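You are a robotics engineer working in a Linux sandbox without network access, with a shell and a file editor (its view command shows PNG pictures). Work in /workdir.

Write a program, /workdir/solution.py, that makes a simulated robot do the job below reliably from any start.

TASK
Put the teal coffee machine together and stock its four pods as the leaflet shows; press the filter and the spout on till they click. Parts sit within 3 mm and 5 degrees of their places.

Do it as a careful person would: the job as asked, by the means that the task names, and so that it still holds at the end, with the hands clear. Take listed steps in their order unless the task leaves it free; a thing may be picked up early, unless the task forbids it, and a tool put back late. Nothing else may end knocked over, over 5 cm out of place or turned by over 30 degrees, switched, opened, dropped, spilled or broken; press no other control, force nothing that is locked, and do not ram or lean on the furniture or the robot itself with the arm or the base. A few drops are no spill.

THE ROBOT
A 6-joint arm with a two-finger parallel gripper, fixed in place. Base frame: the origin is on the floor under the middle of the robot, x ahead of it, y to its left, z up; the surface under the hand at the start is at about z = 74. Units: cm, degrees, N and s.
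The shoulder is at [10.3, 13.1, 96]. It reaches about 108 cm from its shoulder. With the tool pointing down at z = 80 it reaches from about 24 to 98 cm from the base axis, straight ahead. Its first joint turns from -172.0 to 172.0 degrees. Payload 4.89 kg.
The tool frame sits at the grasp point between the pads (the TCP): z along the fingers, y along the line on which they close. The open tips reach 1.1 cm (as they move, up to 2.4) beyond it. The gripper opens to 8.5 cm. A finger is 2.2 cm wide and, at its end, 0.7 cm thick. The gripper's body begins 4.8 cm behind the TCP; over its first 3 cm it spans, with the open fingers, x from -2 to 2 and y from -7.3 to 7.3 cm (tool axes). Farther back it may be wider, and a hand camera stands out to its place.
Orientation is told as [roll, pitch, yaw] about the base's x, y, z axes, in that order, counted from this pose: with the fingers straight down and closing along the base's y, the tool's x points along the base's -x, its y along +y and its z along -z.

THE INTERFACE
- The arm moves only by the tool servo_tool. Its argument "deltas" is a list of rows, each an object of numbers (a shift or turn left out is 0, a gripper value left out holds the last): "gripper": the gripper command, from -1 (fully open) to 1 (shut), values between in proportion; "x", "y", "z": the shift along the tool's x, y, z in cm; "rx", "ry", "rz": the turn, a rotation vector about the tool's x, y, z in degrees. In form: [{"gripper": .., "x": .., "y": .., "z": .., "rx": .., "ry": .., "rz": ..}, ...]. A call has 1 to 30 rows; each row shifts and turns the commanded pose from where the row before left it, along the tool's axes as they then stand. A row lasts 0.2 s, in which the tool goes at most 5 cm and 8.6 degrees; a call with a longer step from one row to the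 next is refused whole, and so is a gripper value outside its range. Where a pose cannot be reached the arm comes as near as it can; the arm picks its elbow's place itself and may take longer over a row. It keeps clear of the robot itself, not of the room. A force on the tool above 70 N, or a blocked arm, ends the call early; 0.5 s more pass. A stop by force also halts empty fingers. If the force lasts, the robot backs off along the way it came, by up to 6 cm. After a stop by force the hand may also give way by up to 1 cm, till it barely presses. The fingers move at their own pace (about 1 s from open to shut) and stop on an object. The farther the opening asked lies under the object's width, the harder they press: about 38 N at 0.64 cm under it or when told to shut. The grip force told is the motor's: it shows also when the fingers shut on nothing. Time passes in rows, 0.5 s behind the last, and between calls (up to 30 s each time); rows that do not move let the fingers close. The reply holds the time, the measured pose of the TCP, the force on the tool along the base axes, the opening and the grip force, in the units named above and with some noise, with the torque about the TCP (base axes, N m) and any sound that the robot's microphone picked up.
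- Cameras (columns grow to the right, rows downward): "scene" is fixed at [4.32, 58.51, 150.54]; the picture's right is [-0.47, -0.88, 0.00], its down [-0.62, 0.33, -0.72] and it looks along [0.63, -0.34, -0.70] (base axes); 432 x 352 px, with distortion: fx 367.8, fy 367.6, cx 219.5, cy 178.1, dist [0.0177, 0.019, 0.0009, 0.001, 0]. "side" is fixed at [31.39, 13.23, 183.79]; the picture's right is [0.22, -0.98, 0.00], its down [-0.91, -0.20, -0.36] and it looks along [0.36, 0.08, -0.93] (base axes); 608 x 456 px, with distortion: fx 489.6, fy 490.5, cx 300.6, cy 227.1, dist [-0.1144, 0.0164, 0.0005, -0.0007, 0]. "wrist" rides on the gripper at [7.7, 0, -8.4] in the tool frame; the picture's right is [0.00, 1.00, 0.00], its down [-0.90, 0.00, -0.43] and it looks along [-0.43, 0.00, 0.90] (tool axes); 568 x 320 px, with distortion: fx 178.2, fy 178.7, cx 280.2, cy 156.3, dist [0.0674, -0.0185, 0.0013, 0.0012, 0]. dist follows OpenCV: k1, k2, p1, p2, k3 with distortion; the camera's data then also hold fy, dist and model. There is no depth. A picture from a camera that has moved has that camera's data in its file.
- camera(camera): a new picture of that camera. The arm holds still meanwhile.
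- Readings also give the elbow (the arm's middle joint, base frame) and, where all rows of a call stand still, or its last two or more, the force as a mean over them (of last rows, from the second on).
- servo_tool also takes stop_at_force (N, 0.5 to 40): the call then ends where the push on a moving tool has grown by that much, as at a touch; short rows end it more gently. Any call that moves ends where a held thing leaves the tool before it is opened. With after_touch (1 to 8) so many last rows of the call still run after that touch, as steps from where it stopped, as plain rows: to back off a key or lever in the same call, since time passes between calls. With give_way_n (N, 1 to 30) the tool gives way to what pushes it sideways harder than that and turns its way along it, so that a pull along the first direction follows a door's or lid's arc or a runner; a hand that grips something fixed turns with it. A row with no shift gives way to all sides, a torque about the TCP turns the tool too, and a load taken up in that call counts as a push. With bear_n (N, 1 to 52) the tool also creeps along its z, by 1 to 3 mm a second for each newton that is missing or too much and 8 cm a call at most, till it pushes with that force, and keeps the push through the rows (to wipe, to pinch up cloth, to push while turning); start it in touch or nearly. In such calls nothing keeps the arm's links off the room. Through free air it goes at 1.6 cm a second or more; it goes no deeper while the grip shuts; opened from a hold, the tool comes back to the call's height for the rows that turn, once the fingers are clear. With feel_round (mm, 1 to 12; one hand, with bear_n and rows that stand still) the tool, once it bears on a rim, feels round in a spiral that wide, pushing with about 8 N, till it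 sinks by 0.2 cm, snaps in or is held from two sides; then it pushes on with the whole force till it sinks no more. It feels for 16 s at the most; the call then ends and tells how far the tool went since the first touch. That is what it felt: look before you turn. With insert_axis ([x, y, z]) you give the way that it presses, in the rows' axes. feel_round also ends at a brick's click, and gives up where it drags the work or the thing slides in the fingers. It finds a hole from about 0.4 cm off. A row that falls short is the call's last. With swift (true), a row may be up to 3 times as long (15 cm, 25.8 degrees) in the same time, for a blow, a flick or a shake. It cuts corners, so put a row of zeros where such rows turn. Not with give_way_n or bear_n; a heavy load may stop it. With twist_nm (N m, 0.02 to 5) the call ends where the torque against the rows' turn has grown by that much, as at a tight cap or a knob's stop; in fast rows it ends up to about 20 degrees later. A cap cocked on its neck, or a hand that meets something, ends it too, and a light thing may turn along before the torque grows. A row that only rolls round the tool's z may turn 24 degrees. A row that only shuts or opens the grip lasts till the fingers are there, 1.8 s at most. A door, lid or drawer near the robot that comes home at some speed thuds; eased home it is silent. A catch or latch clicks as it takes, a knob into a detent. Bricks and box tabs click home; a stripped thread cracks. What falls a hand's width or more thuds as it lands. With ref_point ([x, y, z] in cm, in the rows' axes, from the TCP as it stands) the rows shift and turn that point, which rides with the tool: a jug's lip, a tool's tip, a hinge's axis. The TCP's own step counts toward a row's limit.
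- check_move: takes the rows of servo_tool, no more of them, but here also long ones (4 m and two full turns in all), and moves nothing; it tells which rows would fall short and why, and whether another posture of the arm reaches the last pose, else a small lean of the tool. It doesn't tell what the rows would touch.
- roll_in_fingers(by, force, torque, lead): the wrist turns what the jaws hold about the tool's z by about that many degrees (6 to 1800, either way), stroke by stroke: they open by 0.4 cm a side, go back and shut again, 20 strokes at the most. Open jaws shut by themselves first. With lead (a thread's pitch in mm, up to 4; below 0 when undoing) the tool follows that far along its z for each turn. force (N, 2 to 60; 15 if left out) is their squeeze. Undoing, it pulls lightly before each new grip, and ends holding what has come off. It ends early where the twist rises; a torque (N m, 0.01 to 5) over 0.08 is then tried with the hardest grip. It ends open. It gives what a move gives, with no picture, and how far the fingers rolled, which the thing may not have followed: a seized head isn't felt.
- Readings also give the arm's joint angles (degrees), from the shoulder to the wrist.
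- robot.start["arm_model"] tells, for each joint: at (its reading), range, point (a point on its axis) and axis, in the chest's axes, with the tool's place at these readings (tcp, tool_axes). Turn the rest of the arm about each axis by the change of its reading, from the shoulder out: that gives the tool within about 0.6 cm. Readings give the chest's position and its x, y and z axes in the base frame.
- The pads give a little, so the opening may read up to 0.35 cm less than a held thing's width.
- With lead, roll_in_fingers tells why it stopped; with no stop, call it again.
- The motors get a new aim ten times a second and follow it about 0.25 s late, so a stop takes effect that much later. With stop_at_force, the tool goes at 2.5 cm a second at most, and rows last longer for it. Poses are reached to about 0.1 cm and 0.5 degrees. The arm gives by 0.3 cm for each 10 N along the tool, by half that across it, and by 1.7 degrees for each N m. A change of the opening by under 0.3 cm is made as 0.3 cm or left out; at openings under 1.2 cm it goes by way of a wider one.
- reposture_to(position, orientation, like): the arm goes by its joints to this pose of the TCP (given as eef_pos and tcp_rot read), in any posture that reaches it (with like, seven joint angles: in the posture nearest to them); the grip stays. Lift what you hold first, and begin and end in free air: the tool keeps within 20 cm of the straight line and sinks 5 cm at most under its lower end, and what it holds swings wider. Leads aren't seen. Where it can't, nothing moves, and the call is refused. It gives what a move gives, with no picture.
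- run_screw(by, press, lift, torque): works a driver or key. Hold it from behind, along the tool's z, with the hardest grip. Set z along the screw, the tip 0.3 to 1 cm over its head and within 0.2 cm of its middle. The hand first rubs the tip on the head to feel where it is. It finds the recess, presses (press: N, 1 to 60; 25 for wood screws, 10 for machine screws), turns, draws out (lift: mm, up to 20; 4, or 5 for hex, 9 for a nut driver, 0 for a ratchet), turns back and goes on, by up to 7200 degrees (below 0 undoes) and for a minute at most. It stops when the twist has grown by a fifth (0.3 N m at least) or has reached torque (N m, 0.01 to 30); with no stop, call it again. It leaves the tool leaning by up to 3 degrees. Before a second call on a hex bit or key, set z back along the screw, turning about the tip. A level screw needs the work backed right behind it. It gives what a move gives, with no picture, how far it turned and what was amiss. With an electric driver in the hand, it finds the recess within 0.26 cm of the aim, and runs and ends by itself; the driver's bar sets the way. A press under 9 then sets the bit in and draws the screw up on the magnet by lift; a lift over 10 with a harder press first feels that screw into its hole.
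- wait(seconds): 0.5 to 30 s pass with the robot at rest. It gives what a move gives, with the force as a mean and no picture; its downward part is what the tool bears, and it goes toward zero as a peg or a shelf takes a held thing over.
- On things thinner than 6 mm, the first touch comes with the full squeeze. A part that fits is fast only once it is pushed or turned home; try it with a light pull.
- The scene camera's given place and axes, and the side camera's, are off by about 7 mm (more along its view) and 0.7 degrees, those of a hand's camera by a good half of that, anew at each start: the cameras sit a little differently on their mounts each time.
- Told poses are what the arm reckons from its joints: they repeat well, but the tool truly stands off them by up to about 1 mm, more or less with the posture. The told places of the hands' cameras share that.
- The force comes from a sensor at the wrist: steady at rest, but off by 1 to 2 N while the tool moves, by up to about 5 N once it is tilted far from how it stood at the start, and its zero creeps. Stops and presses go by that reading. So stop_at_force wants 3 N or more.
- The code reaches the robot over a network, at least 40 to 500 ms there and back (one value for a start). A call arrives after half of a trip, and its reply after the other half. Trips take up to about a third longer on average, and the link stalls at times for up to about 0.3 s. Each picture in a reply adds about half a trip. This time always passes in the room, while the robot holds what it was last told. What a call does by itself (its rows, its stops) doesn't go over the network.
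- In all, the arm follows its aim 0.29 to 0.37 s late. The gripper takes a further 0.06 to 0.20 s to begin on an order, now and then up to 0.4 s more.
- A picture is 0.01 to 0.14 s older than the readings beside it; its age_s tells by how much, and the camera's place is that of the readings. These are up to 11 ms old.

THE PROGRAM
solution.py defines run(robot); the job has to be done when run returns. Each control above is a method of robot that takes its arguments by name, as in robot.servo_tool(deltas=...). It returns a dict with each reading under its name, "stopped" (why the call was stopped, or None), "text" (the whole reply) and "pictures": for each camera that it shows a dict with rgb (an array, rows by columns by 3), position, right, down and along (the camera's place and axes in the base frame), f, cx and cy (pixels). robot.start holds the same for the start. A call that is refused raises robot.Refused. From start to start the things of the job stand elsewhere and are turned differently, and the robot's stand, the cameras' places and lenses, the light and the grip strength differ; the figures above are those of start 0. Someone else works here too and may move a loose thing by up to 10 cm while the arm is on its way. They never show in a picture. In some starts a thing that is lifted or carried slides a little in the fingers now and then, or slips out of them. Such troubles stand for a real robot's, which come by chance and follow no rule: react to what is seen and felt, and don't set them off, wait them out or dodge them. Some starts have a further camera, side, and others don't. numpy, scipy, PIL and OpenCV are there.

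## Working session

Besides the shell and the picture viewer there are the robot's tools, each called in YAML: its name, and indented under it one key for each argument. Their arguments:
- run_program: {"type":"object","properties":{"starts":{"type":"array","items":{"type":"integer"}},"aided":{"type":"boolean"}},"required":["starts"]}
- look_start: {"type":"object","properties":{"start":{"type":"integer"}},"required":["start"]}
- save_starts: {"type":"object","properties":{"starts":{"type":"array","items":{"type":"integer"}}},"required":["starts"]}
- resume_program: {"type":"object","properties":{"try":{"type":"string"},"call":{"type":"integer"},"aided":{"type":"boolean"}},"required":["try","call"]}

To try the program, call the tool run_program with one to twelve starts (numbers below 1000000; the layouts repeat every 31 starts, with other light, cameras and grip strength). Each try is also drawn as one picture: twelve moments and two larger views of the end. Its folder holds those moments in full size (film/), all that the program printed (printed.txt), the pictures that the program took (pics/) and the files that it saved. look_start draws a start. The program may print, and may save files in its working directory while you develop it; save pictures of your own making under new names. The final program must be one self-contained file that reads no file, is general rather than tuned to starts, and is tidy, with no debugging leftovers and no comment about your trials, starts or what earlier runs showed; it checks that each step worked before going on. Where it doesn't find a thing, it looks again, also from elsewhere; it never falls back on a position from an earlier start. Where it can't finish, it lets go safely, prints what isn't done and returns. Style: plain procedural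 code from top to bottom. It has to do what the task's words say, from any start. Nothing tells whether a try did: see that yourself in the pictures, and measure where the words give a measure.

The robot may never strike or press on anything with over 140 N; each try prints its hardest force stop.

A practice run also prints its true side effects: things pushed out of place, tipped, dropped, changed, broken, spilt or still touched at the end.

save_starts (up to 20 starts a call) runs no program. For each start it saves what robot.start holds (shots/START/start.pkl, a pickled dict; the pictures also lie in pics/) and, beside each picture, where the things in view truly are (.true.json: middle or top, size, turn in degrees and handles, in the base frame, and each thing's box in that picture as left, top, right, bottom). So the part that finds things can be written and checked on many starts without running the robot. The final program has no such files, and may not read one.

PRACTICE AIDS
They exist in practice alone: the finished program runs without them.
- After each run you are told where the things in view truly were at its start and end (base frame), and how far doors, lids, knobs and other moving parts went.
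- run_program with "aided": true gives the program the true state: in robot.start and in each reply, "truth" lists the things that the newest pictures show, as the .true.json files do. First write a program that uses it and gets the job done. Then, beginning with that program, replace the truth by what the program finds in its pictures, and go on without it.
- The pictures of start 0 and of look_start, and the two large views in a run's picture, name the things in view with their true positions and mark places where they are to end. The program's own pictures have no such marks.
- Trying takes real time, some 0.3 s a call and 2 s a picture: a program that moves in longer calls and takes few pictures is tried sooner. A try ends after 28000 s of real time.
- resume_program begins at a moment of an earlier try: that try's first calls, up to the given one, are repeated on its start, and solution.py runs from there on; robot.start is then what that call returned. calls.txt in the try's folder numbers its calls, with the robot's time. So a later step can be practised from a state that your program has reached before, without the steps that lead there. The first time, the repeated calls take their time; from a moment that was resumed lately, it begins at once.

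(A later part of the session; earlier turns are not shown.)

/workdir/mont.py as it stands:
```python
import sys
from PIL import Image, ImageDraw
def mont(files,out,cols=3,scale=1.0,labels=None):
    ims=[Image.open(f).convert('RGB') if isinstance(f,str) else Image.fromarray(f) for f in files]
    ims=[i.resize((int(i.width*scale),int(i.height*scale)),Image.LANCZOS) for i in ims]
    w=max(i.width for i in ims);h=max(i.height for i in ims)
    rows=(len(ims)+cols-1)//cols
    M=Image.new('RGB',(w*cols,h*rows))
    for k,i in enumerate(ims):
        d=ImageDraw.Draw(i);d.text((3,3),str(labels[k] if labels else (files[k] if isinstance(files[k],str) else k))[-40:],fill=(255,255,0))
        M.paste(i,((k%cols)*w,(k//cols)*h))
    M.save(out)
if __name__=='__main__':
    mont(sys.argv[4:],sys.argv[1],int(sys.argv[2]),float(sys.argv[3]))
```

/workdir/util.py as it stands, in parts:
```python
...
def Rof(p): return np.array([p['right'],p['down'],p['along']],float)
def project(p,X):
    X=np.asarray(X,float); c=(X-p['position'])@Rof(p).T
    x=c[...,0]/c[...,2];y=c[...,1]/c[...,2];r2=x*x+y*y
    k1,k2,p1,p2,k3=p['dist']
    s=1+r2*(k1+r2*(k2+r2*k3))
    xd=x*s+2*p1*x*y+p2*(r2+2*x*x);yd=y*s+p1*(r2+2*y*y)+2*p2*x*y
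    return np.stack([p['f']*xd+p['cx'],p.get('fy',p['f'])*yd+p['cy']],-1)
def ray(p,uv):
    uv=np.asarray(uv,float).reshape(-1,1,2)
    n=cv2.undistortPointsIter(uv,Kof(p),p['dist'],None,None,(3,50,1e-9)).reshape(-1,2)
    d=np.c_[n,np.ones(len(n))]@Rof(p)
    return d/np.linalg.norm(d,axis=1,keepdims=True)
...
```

```bash
cd /workdir; cat > ba.py <<'E'
from util import *
from kin import *
from scipy.optimize import least_squares
import sys
def gmask(shape):
    m=np.full(shape[:2],255,np.uint8)
    cv2.fillPoly(m,[np.array([[0,320],[60,240],[150,210],[185,170],[245,170],[235,270],[335,270],[325,170],[385,170],[420,210],[510,240],[568,320]])],0)
    return m
def corrected(p,x):
    q=dict(p);R=Rof(p);q['position']=p['position']+R.T@x[:3];R=Rot.from_rotvec(x[3:6]).as_matrix()@R
    q['right'],q['down'],q['along']=R;return q
if __name__=='__main__':
  for s in (30,3):
    L=pickle.load(open(f'runs/005_start{s}/tourlog.pkl','rb'));P=[l[2] for l in L]
    sift=cv2.SIFT_create(1500,contrastThreshold=0.02,enable_precise_upscale=True);F=[]
    for p in P:
        k,d=sift.detectAndCompute(cv2.cvtColor(p['rgb'],cv2.COLOR_RGB2GRAY),gmask(p['rgb'].shape))
        uv=np.array([x.pt for x in k]);F.append((ray(p,uv)@Rof(p).T,d,uv))
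    bf=cv2.BFMatcher();M=[]
    for i in range(len(P)):
        for j in range(i+1,len(P)):
            b=np.linalg.norm(P[i]['position']-P[j]['position'])
            if b>22 or b<2: continue
            m=[a for a,c in bf.knnMatch(F[i][1],F[j][1],k=2) if a.distance<.6*c.distance]
            for a in m: M.append((i,j,*F[i][0][a.queryIdx],*F[j][0][a.trainIdx]))
    M=np.array(M);I,J=M[:,0].astype(int),M[:,1].astype(int);print(len(M))
    Rs=np.array([Rof(p) for p in P]);Ps=np.array([p['position'] for p in P])
    def res(x,sel):
        R=Rot.from_rotvec(x[3:6]).as_matrix()@Rs;C=Ps+np.einsum('nji,j->ni',Rs,x[:3])
        a=np.einsum('nji,nj->ni',R[I[sel]],M[sel,2:5]);b=np.einsum('nji,nj->ni',R[J[sel]],M[sel,5:8]);t=C[J[sel]]-C[I[sel]]
        return 178*(np.cross(a,b)*t).sum(1)/np.sqrt((np.cross(t,a)**2).sum(1)+(np.cross(t,b)**2).sum(1))
    x=np.zeros(6)
    for th in (20,6,2,1):
        sel=np.abs(res(x,slice(None)))<th;x=least_squares(res,x,args=(sel,),loss='cauchy',f_scale=th/4).x
        print(s,th,sel.sum(),np.round(x[:3],3),np.round(np.degrees(x[3:]),3),np.median(np.abs(res(x,sel))))
    pickle.dump([(l[0],l[1],corrected(l[2],x)) for l in L],open(f'cal{s}.pkl','wb'))
E
time python3 ba.py
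```

```text
14526
30 20 6729 [-0.067 -0.05   0.02 ] [ 0.569  0.078 -0.155] 1.0273180074822184
30 6 4769 [-0.102  0.211  0.032] [-0.023  0.068 -0.195] 0.28668225717132745
30 2 3921 [-0.087  0.329  0.067] [-0.253  0.075 -0.194] 0.17382098106421873
30 1 3549 [-0.082  0.36   0.072] [-0.289  0.086 -0.192] 0.1508281083233106
681
3 20 318 [ 0.008 -0.011 -0.568] [ 0.901  0.656 -0.214] 0.98624161774832
3 6 243 [-0.047 -0.154 -0.414] [ 0.585 -0.175  0.291] 0.3120376378567263
3 2 201 [-0.008 -0.223 -0.387] [ 0.457 -0.374  0.392] 0.1817479481737233
3 1 186 [ 0.002 -0.237 -0.395] [ 0.389 -0.378  0.366] 0.15162788998324653
real	0m7.356s
user	0m10.189s
sys	0m1.176s
```

```bash
cd /workdir; cat > vv.py <<'E'
from util import *
from mont import mont
def virt(p,c,half=6,n=440,gamma=None):
    d=c-p['position'];D=np.linalg.norm(d);a=d/D
    r=np.cross(a,[0,0,1.]) if abs(a[2])<.97 else np.cross(a,[.7,.7,0])
    r/=np.linalg.norm(r);dn=np.cross(a,r);f=n/2/half*D
    v=dict(position=p['position'],right=r,down=dn,along=a,f=f,fy=f,cx=n/2,cy=n/2,dist=np.zeros(5))
    U,V=np.meshgrid((np.arange(n)-n/2)/f,(np.arange(n)-n/2)/f)
    uv=project(p,p['position']+a+U[...,None]*r+V[...,None]*dn).astype(np.float32)
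    im=cv2.remap(p['rgb'],uv[...,0],uv[...,1],cv2.INTER_LANCZOS4)
    if gamma: im=(255*(im/255.)**gamma).astype(np.uint8)
    v['rgb']=im;return v
def sheet(s,names,out,half=6,cols=4,n=440,gamma=None):
    L=pickle.load(open(f'cal{s}.pkl','rb'));ims=[];lab=[]
    for i,(k,c,p) in enumerate(L):
        if k in names: ims.append(virt(p,c,half,n,gamma)['rgb']);lab.append(f'{i} {k}')
    mont(ims,out,cols,1,lab)
E
python3 -c "
from vv import *
sheet(30,['drip tray','cup grid'],'v/a.png',6,5,360)
sheet(30,['spout'],'v/b.png',5.5,4,440,.7)
sheet(3,['spout'],'v/c.png',5.5,4,440,.7)
"
```

```text
(no output)
```

View /workdir/v/a.png

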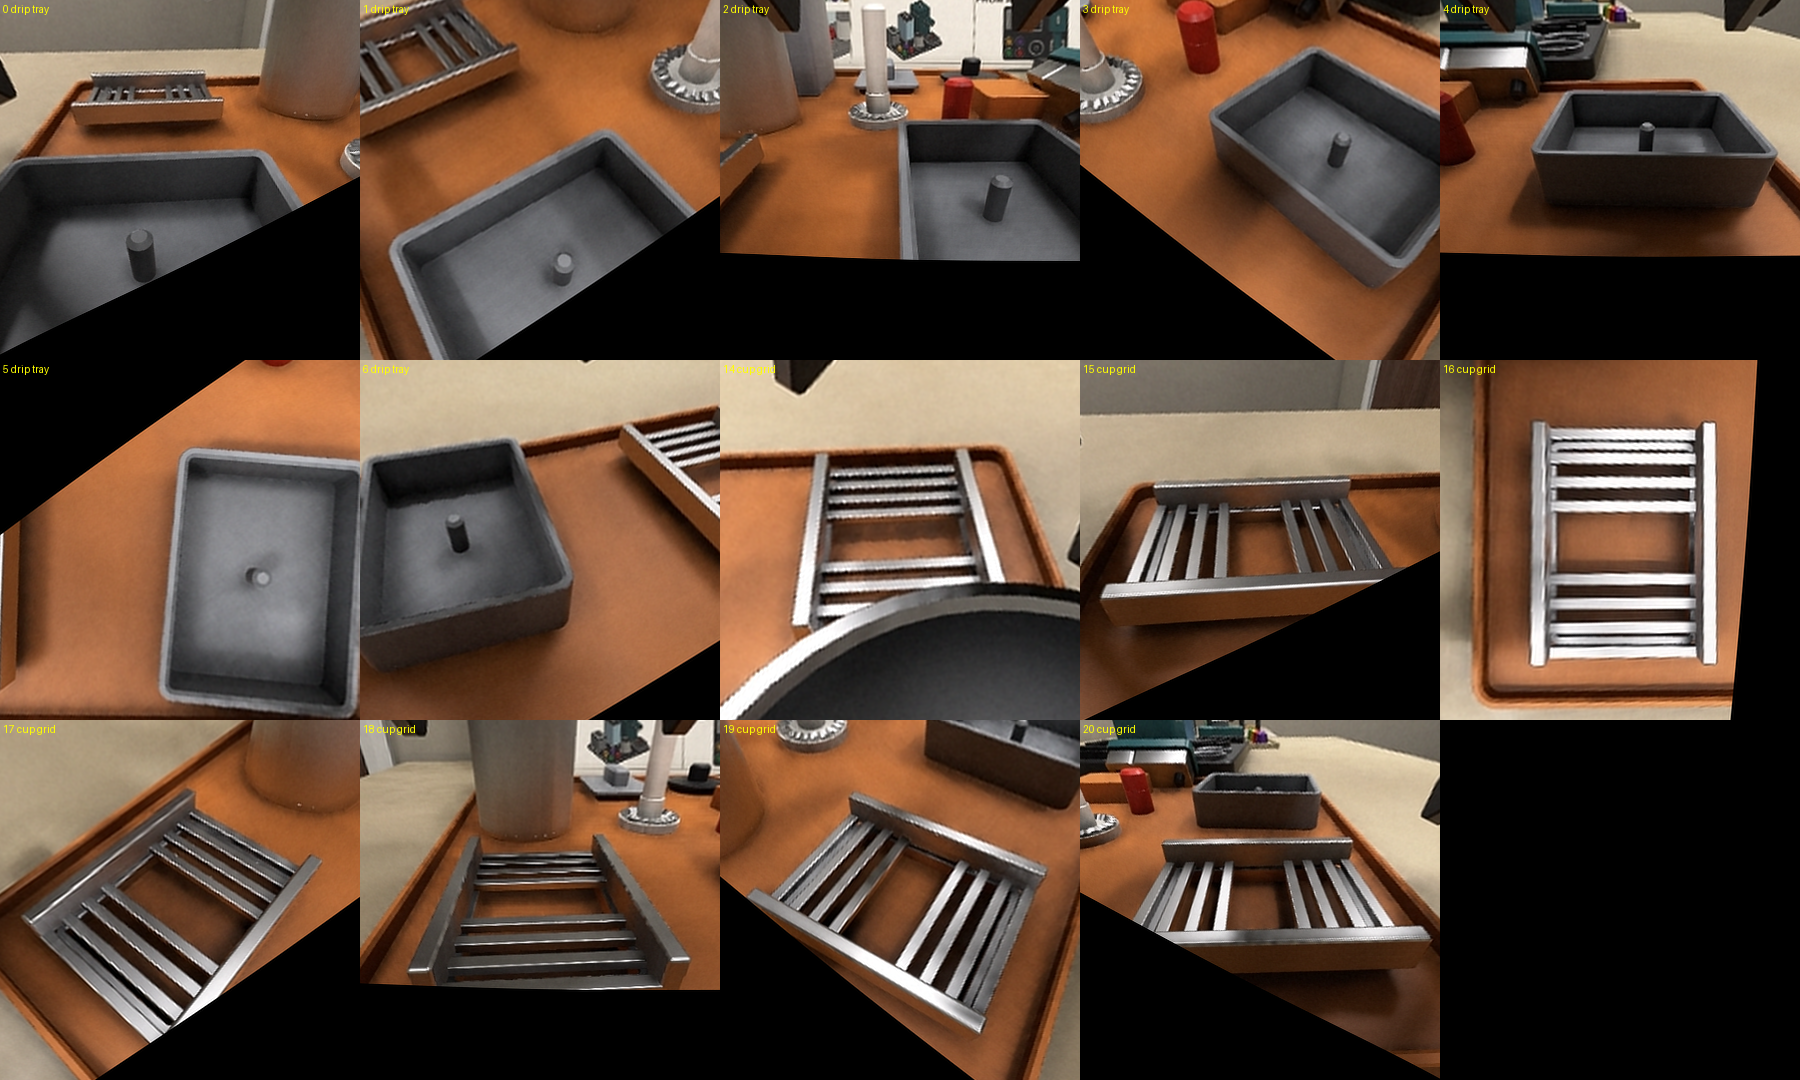

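View /workdir/v/b.png

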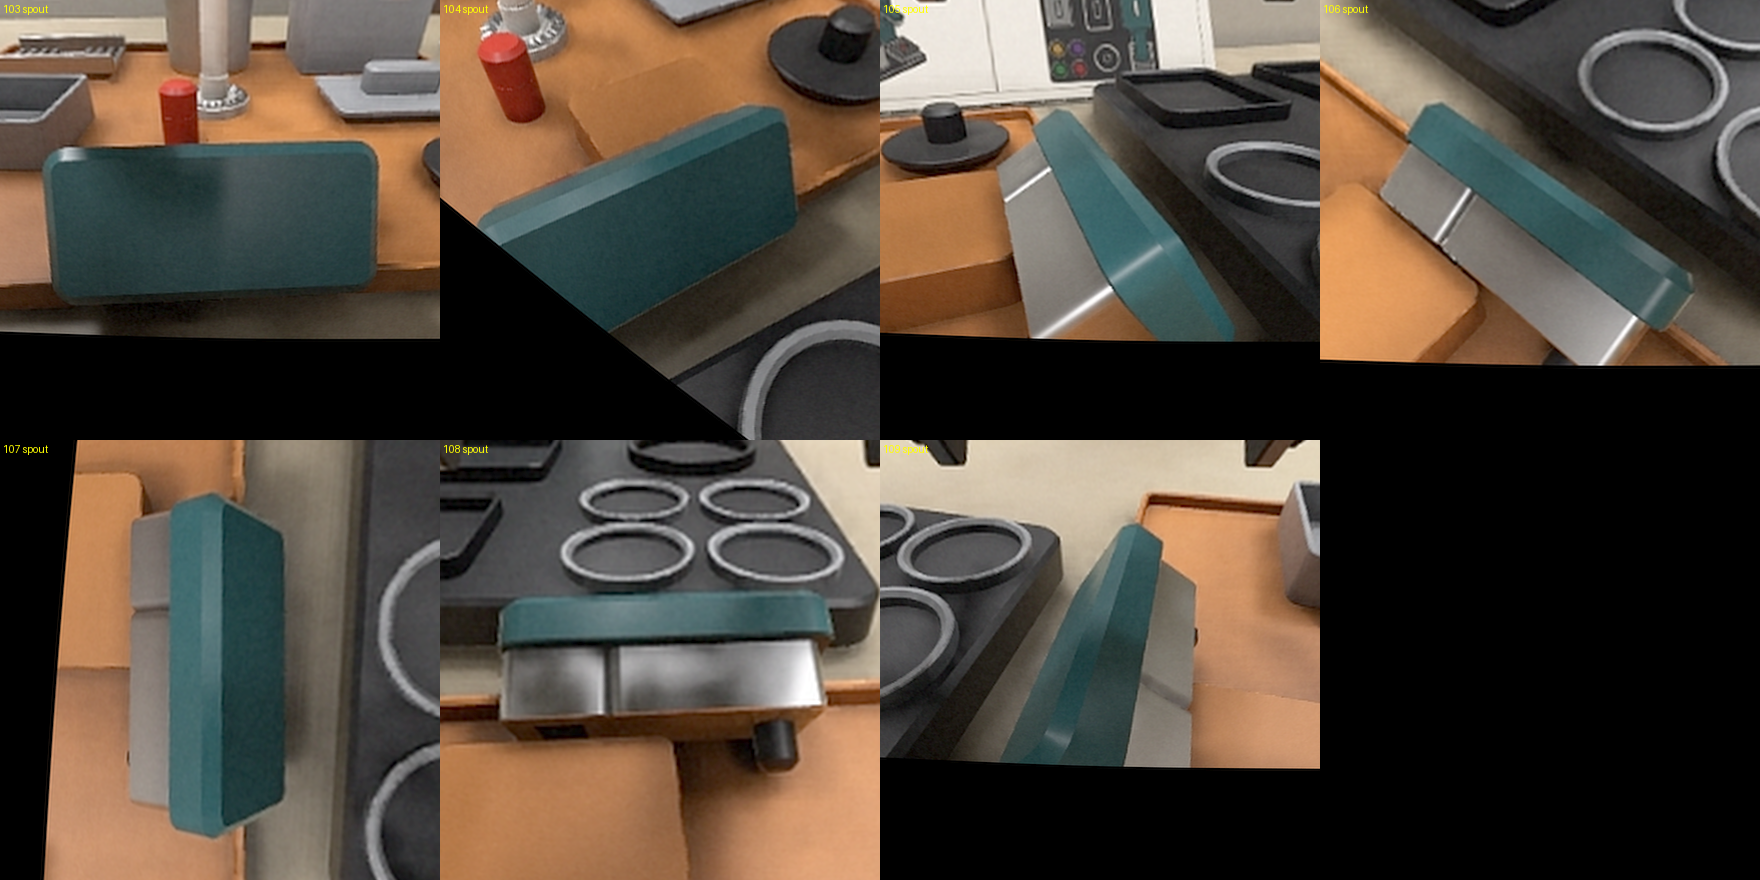

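View /workdir/v/c.png

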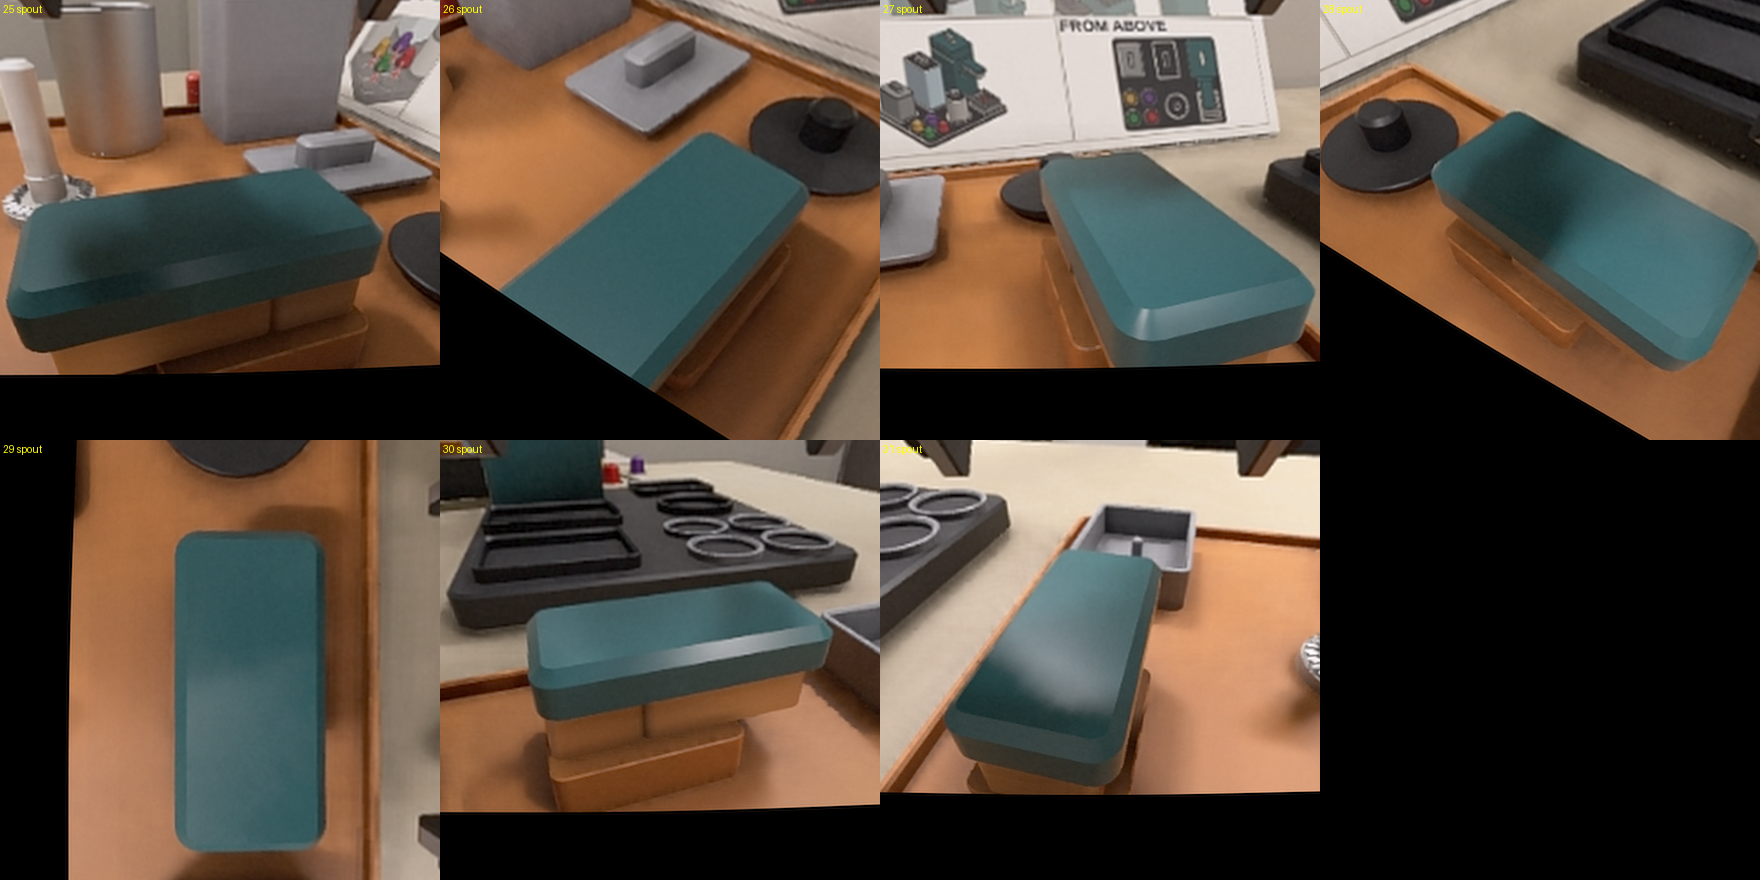

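```bash
cd /workdir; python3 -c "
from vv import *
L=pickle.load(open('cal30.pkl','rb'))
for i,l in enumerate(L):
    if i==0 or l[0]!=L[i-1][0]: print(i,l[0],end='; ')
sheet(30,['grey pod box','frother jug','frother whisk','red float'],'v/a.png',6,7,270,.8)
sheet(30,['clear water tank','filter','brew unit','teal machine hood'],'v/b.png',8,6,310,.8)
sheet(30,['tower','peg','rings'],'v/c.png',7,6,310,.7)
"
```

```text
0 drip tray; 7 red float; 14 cup grid; 21 grey pod box; 28 grey box lid; 34 frother jug; 41 frother whisk; 48 round frother lid; 54 clear water tank; 59 black tank lid; 64 brew unit; 70 teal machine hood; 77 gold coffee pod; 84 purple coffee pod; 91 green coffee pod; 98 filter; 103 spout; 110 stand; 117 rings; 124 jugring; 131 dripring; 137 tankring; 142 boxring; 149 tower; 155 peg; 
```

View /workdir/v/a.png

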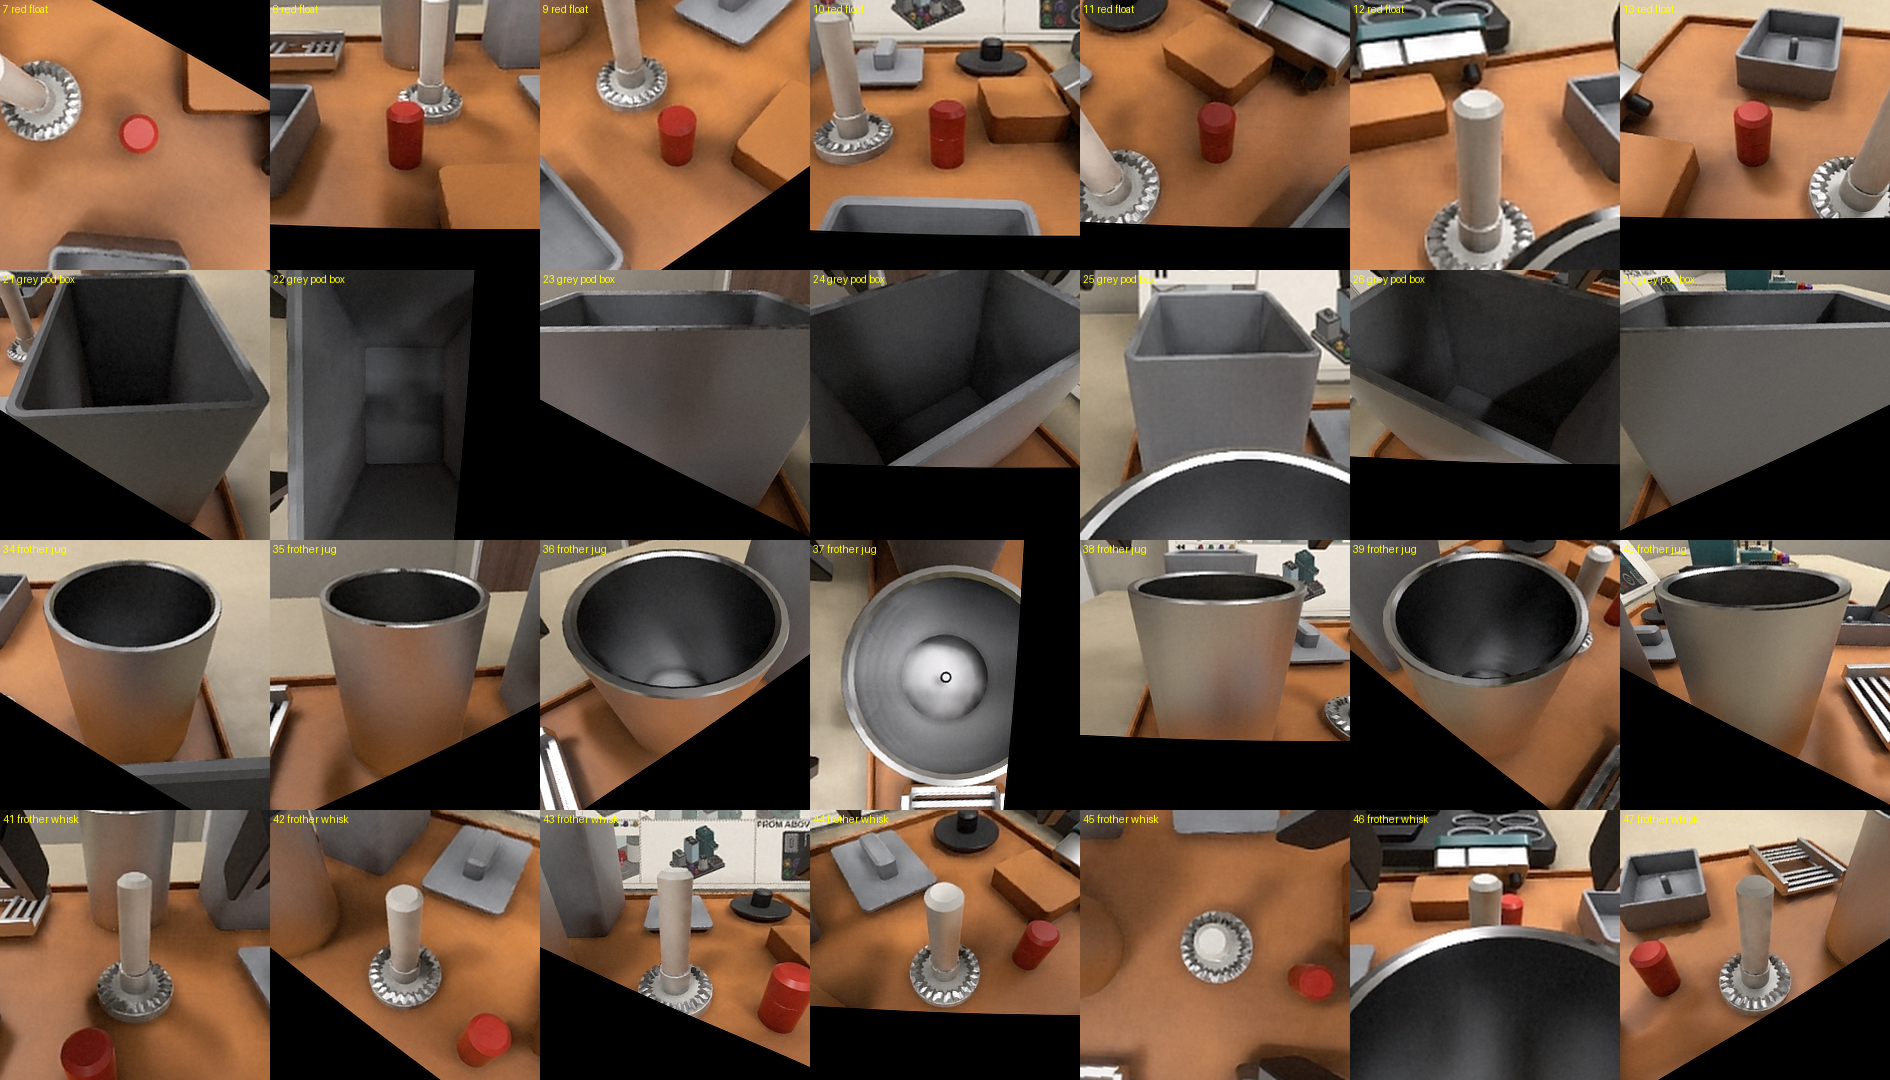

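View /workdir/v/b.png

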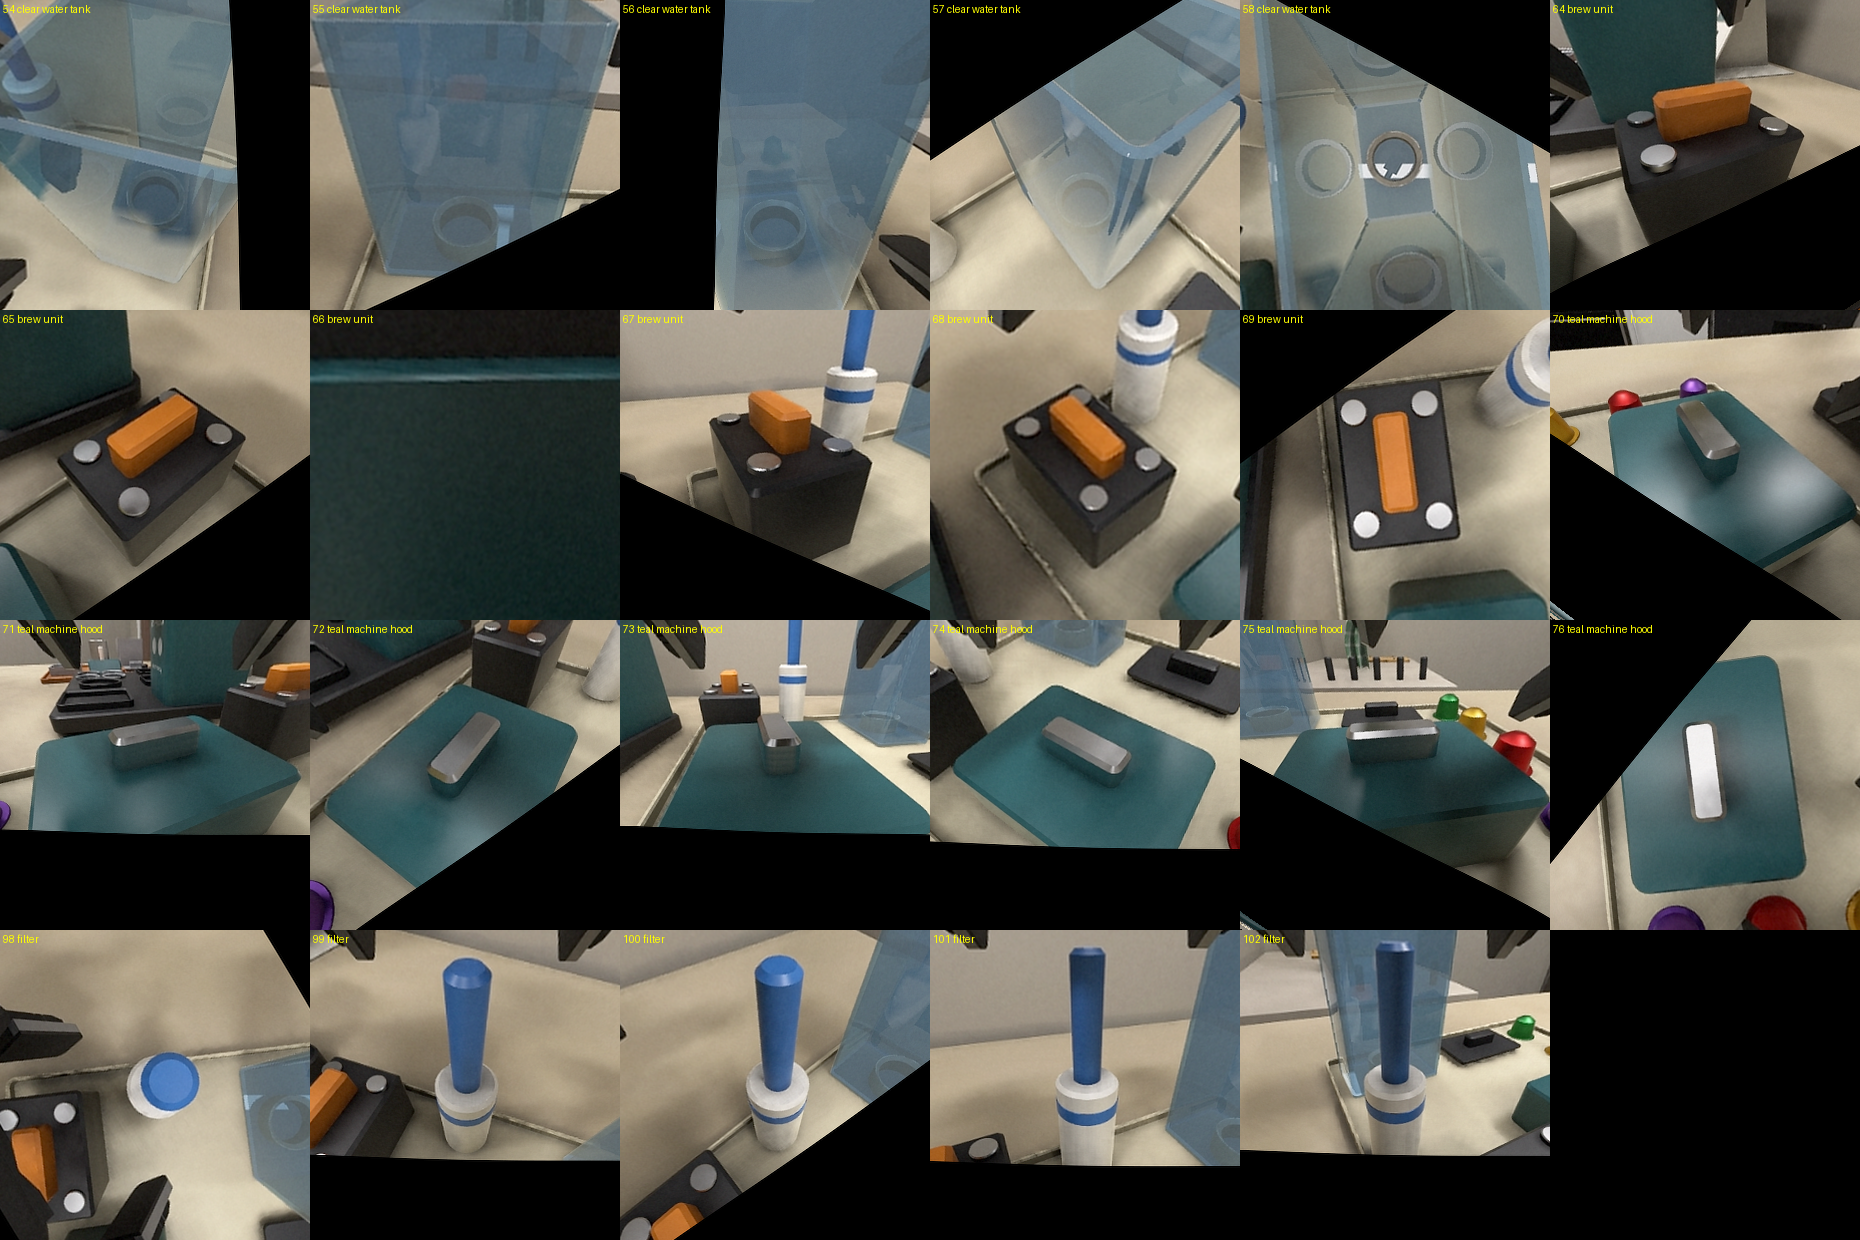

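View /workdir/v/c.png

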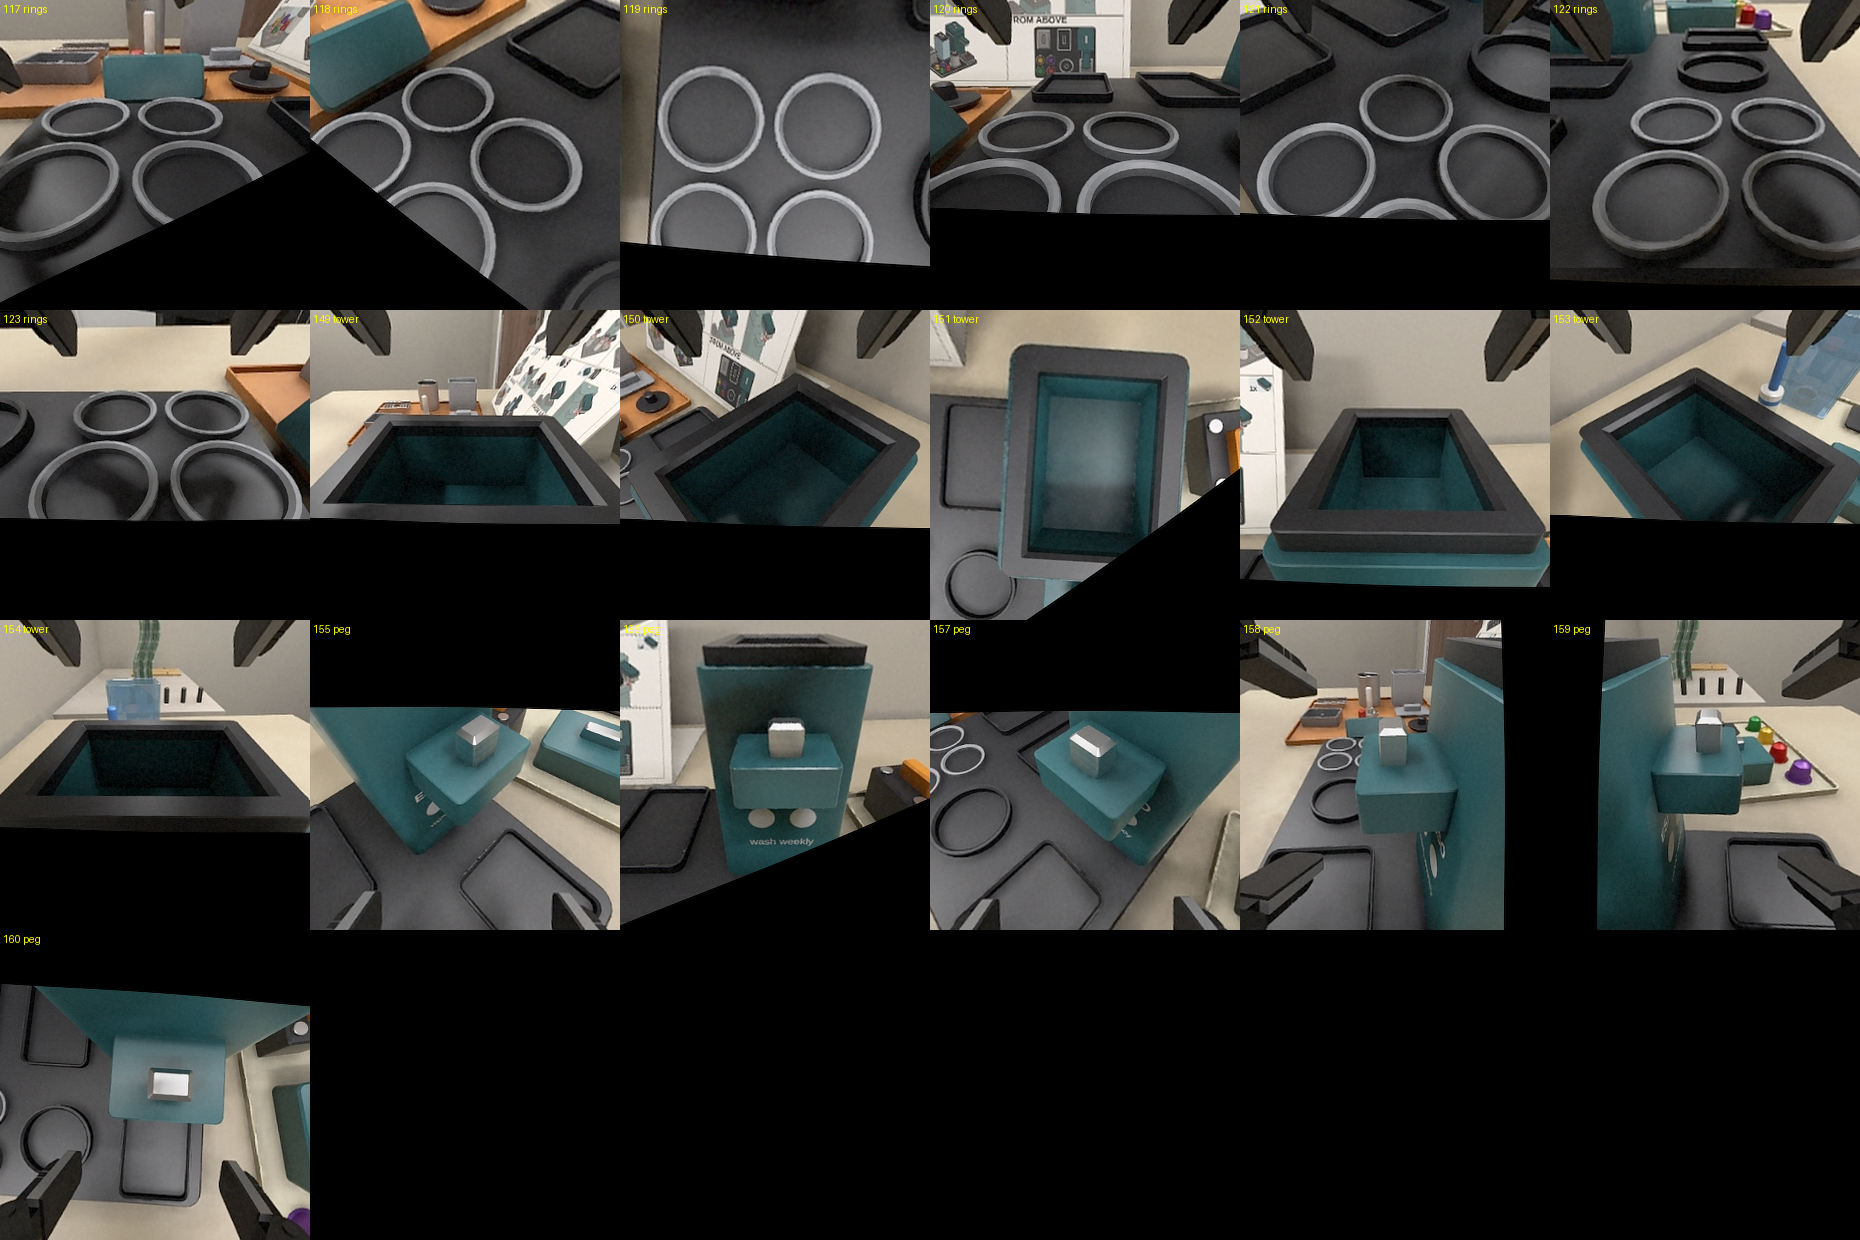

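```bash
cd /workdir
cat > ortho.py <<'E'
from vv import *
from kin import Rot
def ortho(pics,c,yaw,z,hx,hy,res,gamma=.6,best=True):
    R=Rot.from_euler('z',yaw,degrees=True).as_matrix()
    U,V=np.meshgrid(np.arange(-hx,hx,1/res),np.arange(hy,-hy,-1/res))
    X=np.array([c[0],c[1],z])+U[...,None]*R[:,0]+V[...,None]*R[:,1]
    acc=0;W=0
    from ba import gmask
    for p in pics:
        uv=project(p,X).astype(np.float32);d=X-p['position'];D=np.linalg.norm(d,axis=-1)
        ok=(d@p['along'])/D>.5
        m=cv2.remap(gmask(p['rgb'].shape),uv[...,0],uv[...,1],cv2.INTER_LINEAR)/255.*ok
        w=m*(-d[...,2]/D**2*10).clip(0)**12
        acc=acc+cv2.remap(p['rgb'],uv[...,0],uv[...,1],cv2.INTER_LANCZOS4)*w[...,None];W=W+w
    im=(255*(acc/(W[...,None]+1e-30)/255)**gamma).astype(np.uint8)
    for x in range(-int(hx),int(hx)+1):
        u=int((x+hx)*res);cv2.line(im,(u,0),(u,8),(255,255,0));cv2.putText(im,str(x),(u-8,20),0,.35,(255,255,0))
    for y in range(-int(hy),int(hy)+1):
        v=int((hy-y)*res);cv2.line(im,(0,v),(8,v),(255,255,0));cv2.putText(im,str(y),(10,v+4),0,.35,(255,255,0))
    return im
if __name__=='__main__':
    L=pickle.load(open('cal30.pkl','rb'))
    a=ortho([l[2] for l in L[117:149]],(70.4,29.5),-49,76.3,16,13,30)
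    b=ortho([L[151][2]],(70.4,29.5),-49,91,16,13,30)[:,560:]
    c=ortho([L[160][2]],(70.4,29.5),-49,87,16,13,30)[:,560:]
    Image.fromarray(np.concatenate([a,b,c],1)).save('v/a.png')
E
python3 ortho.py
```

```text
(no output)
```

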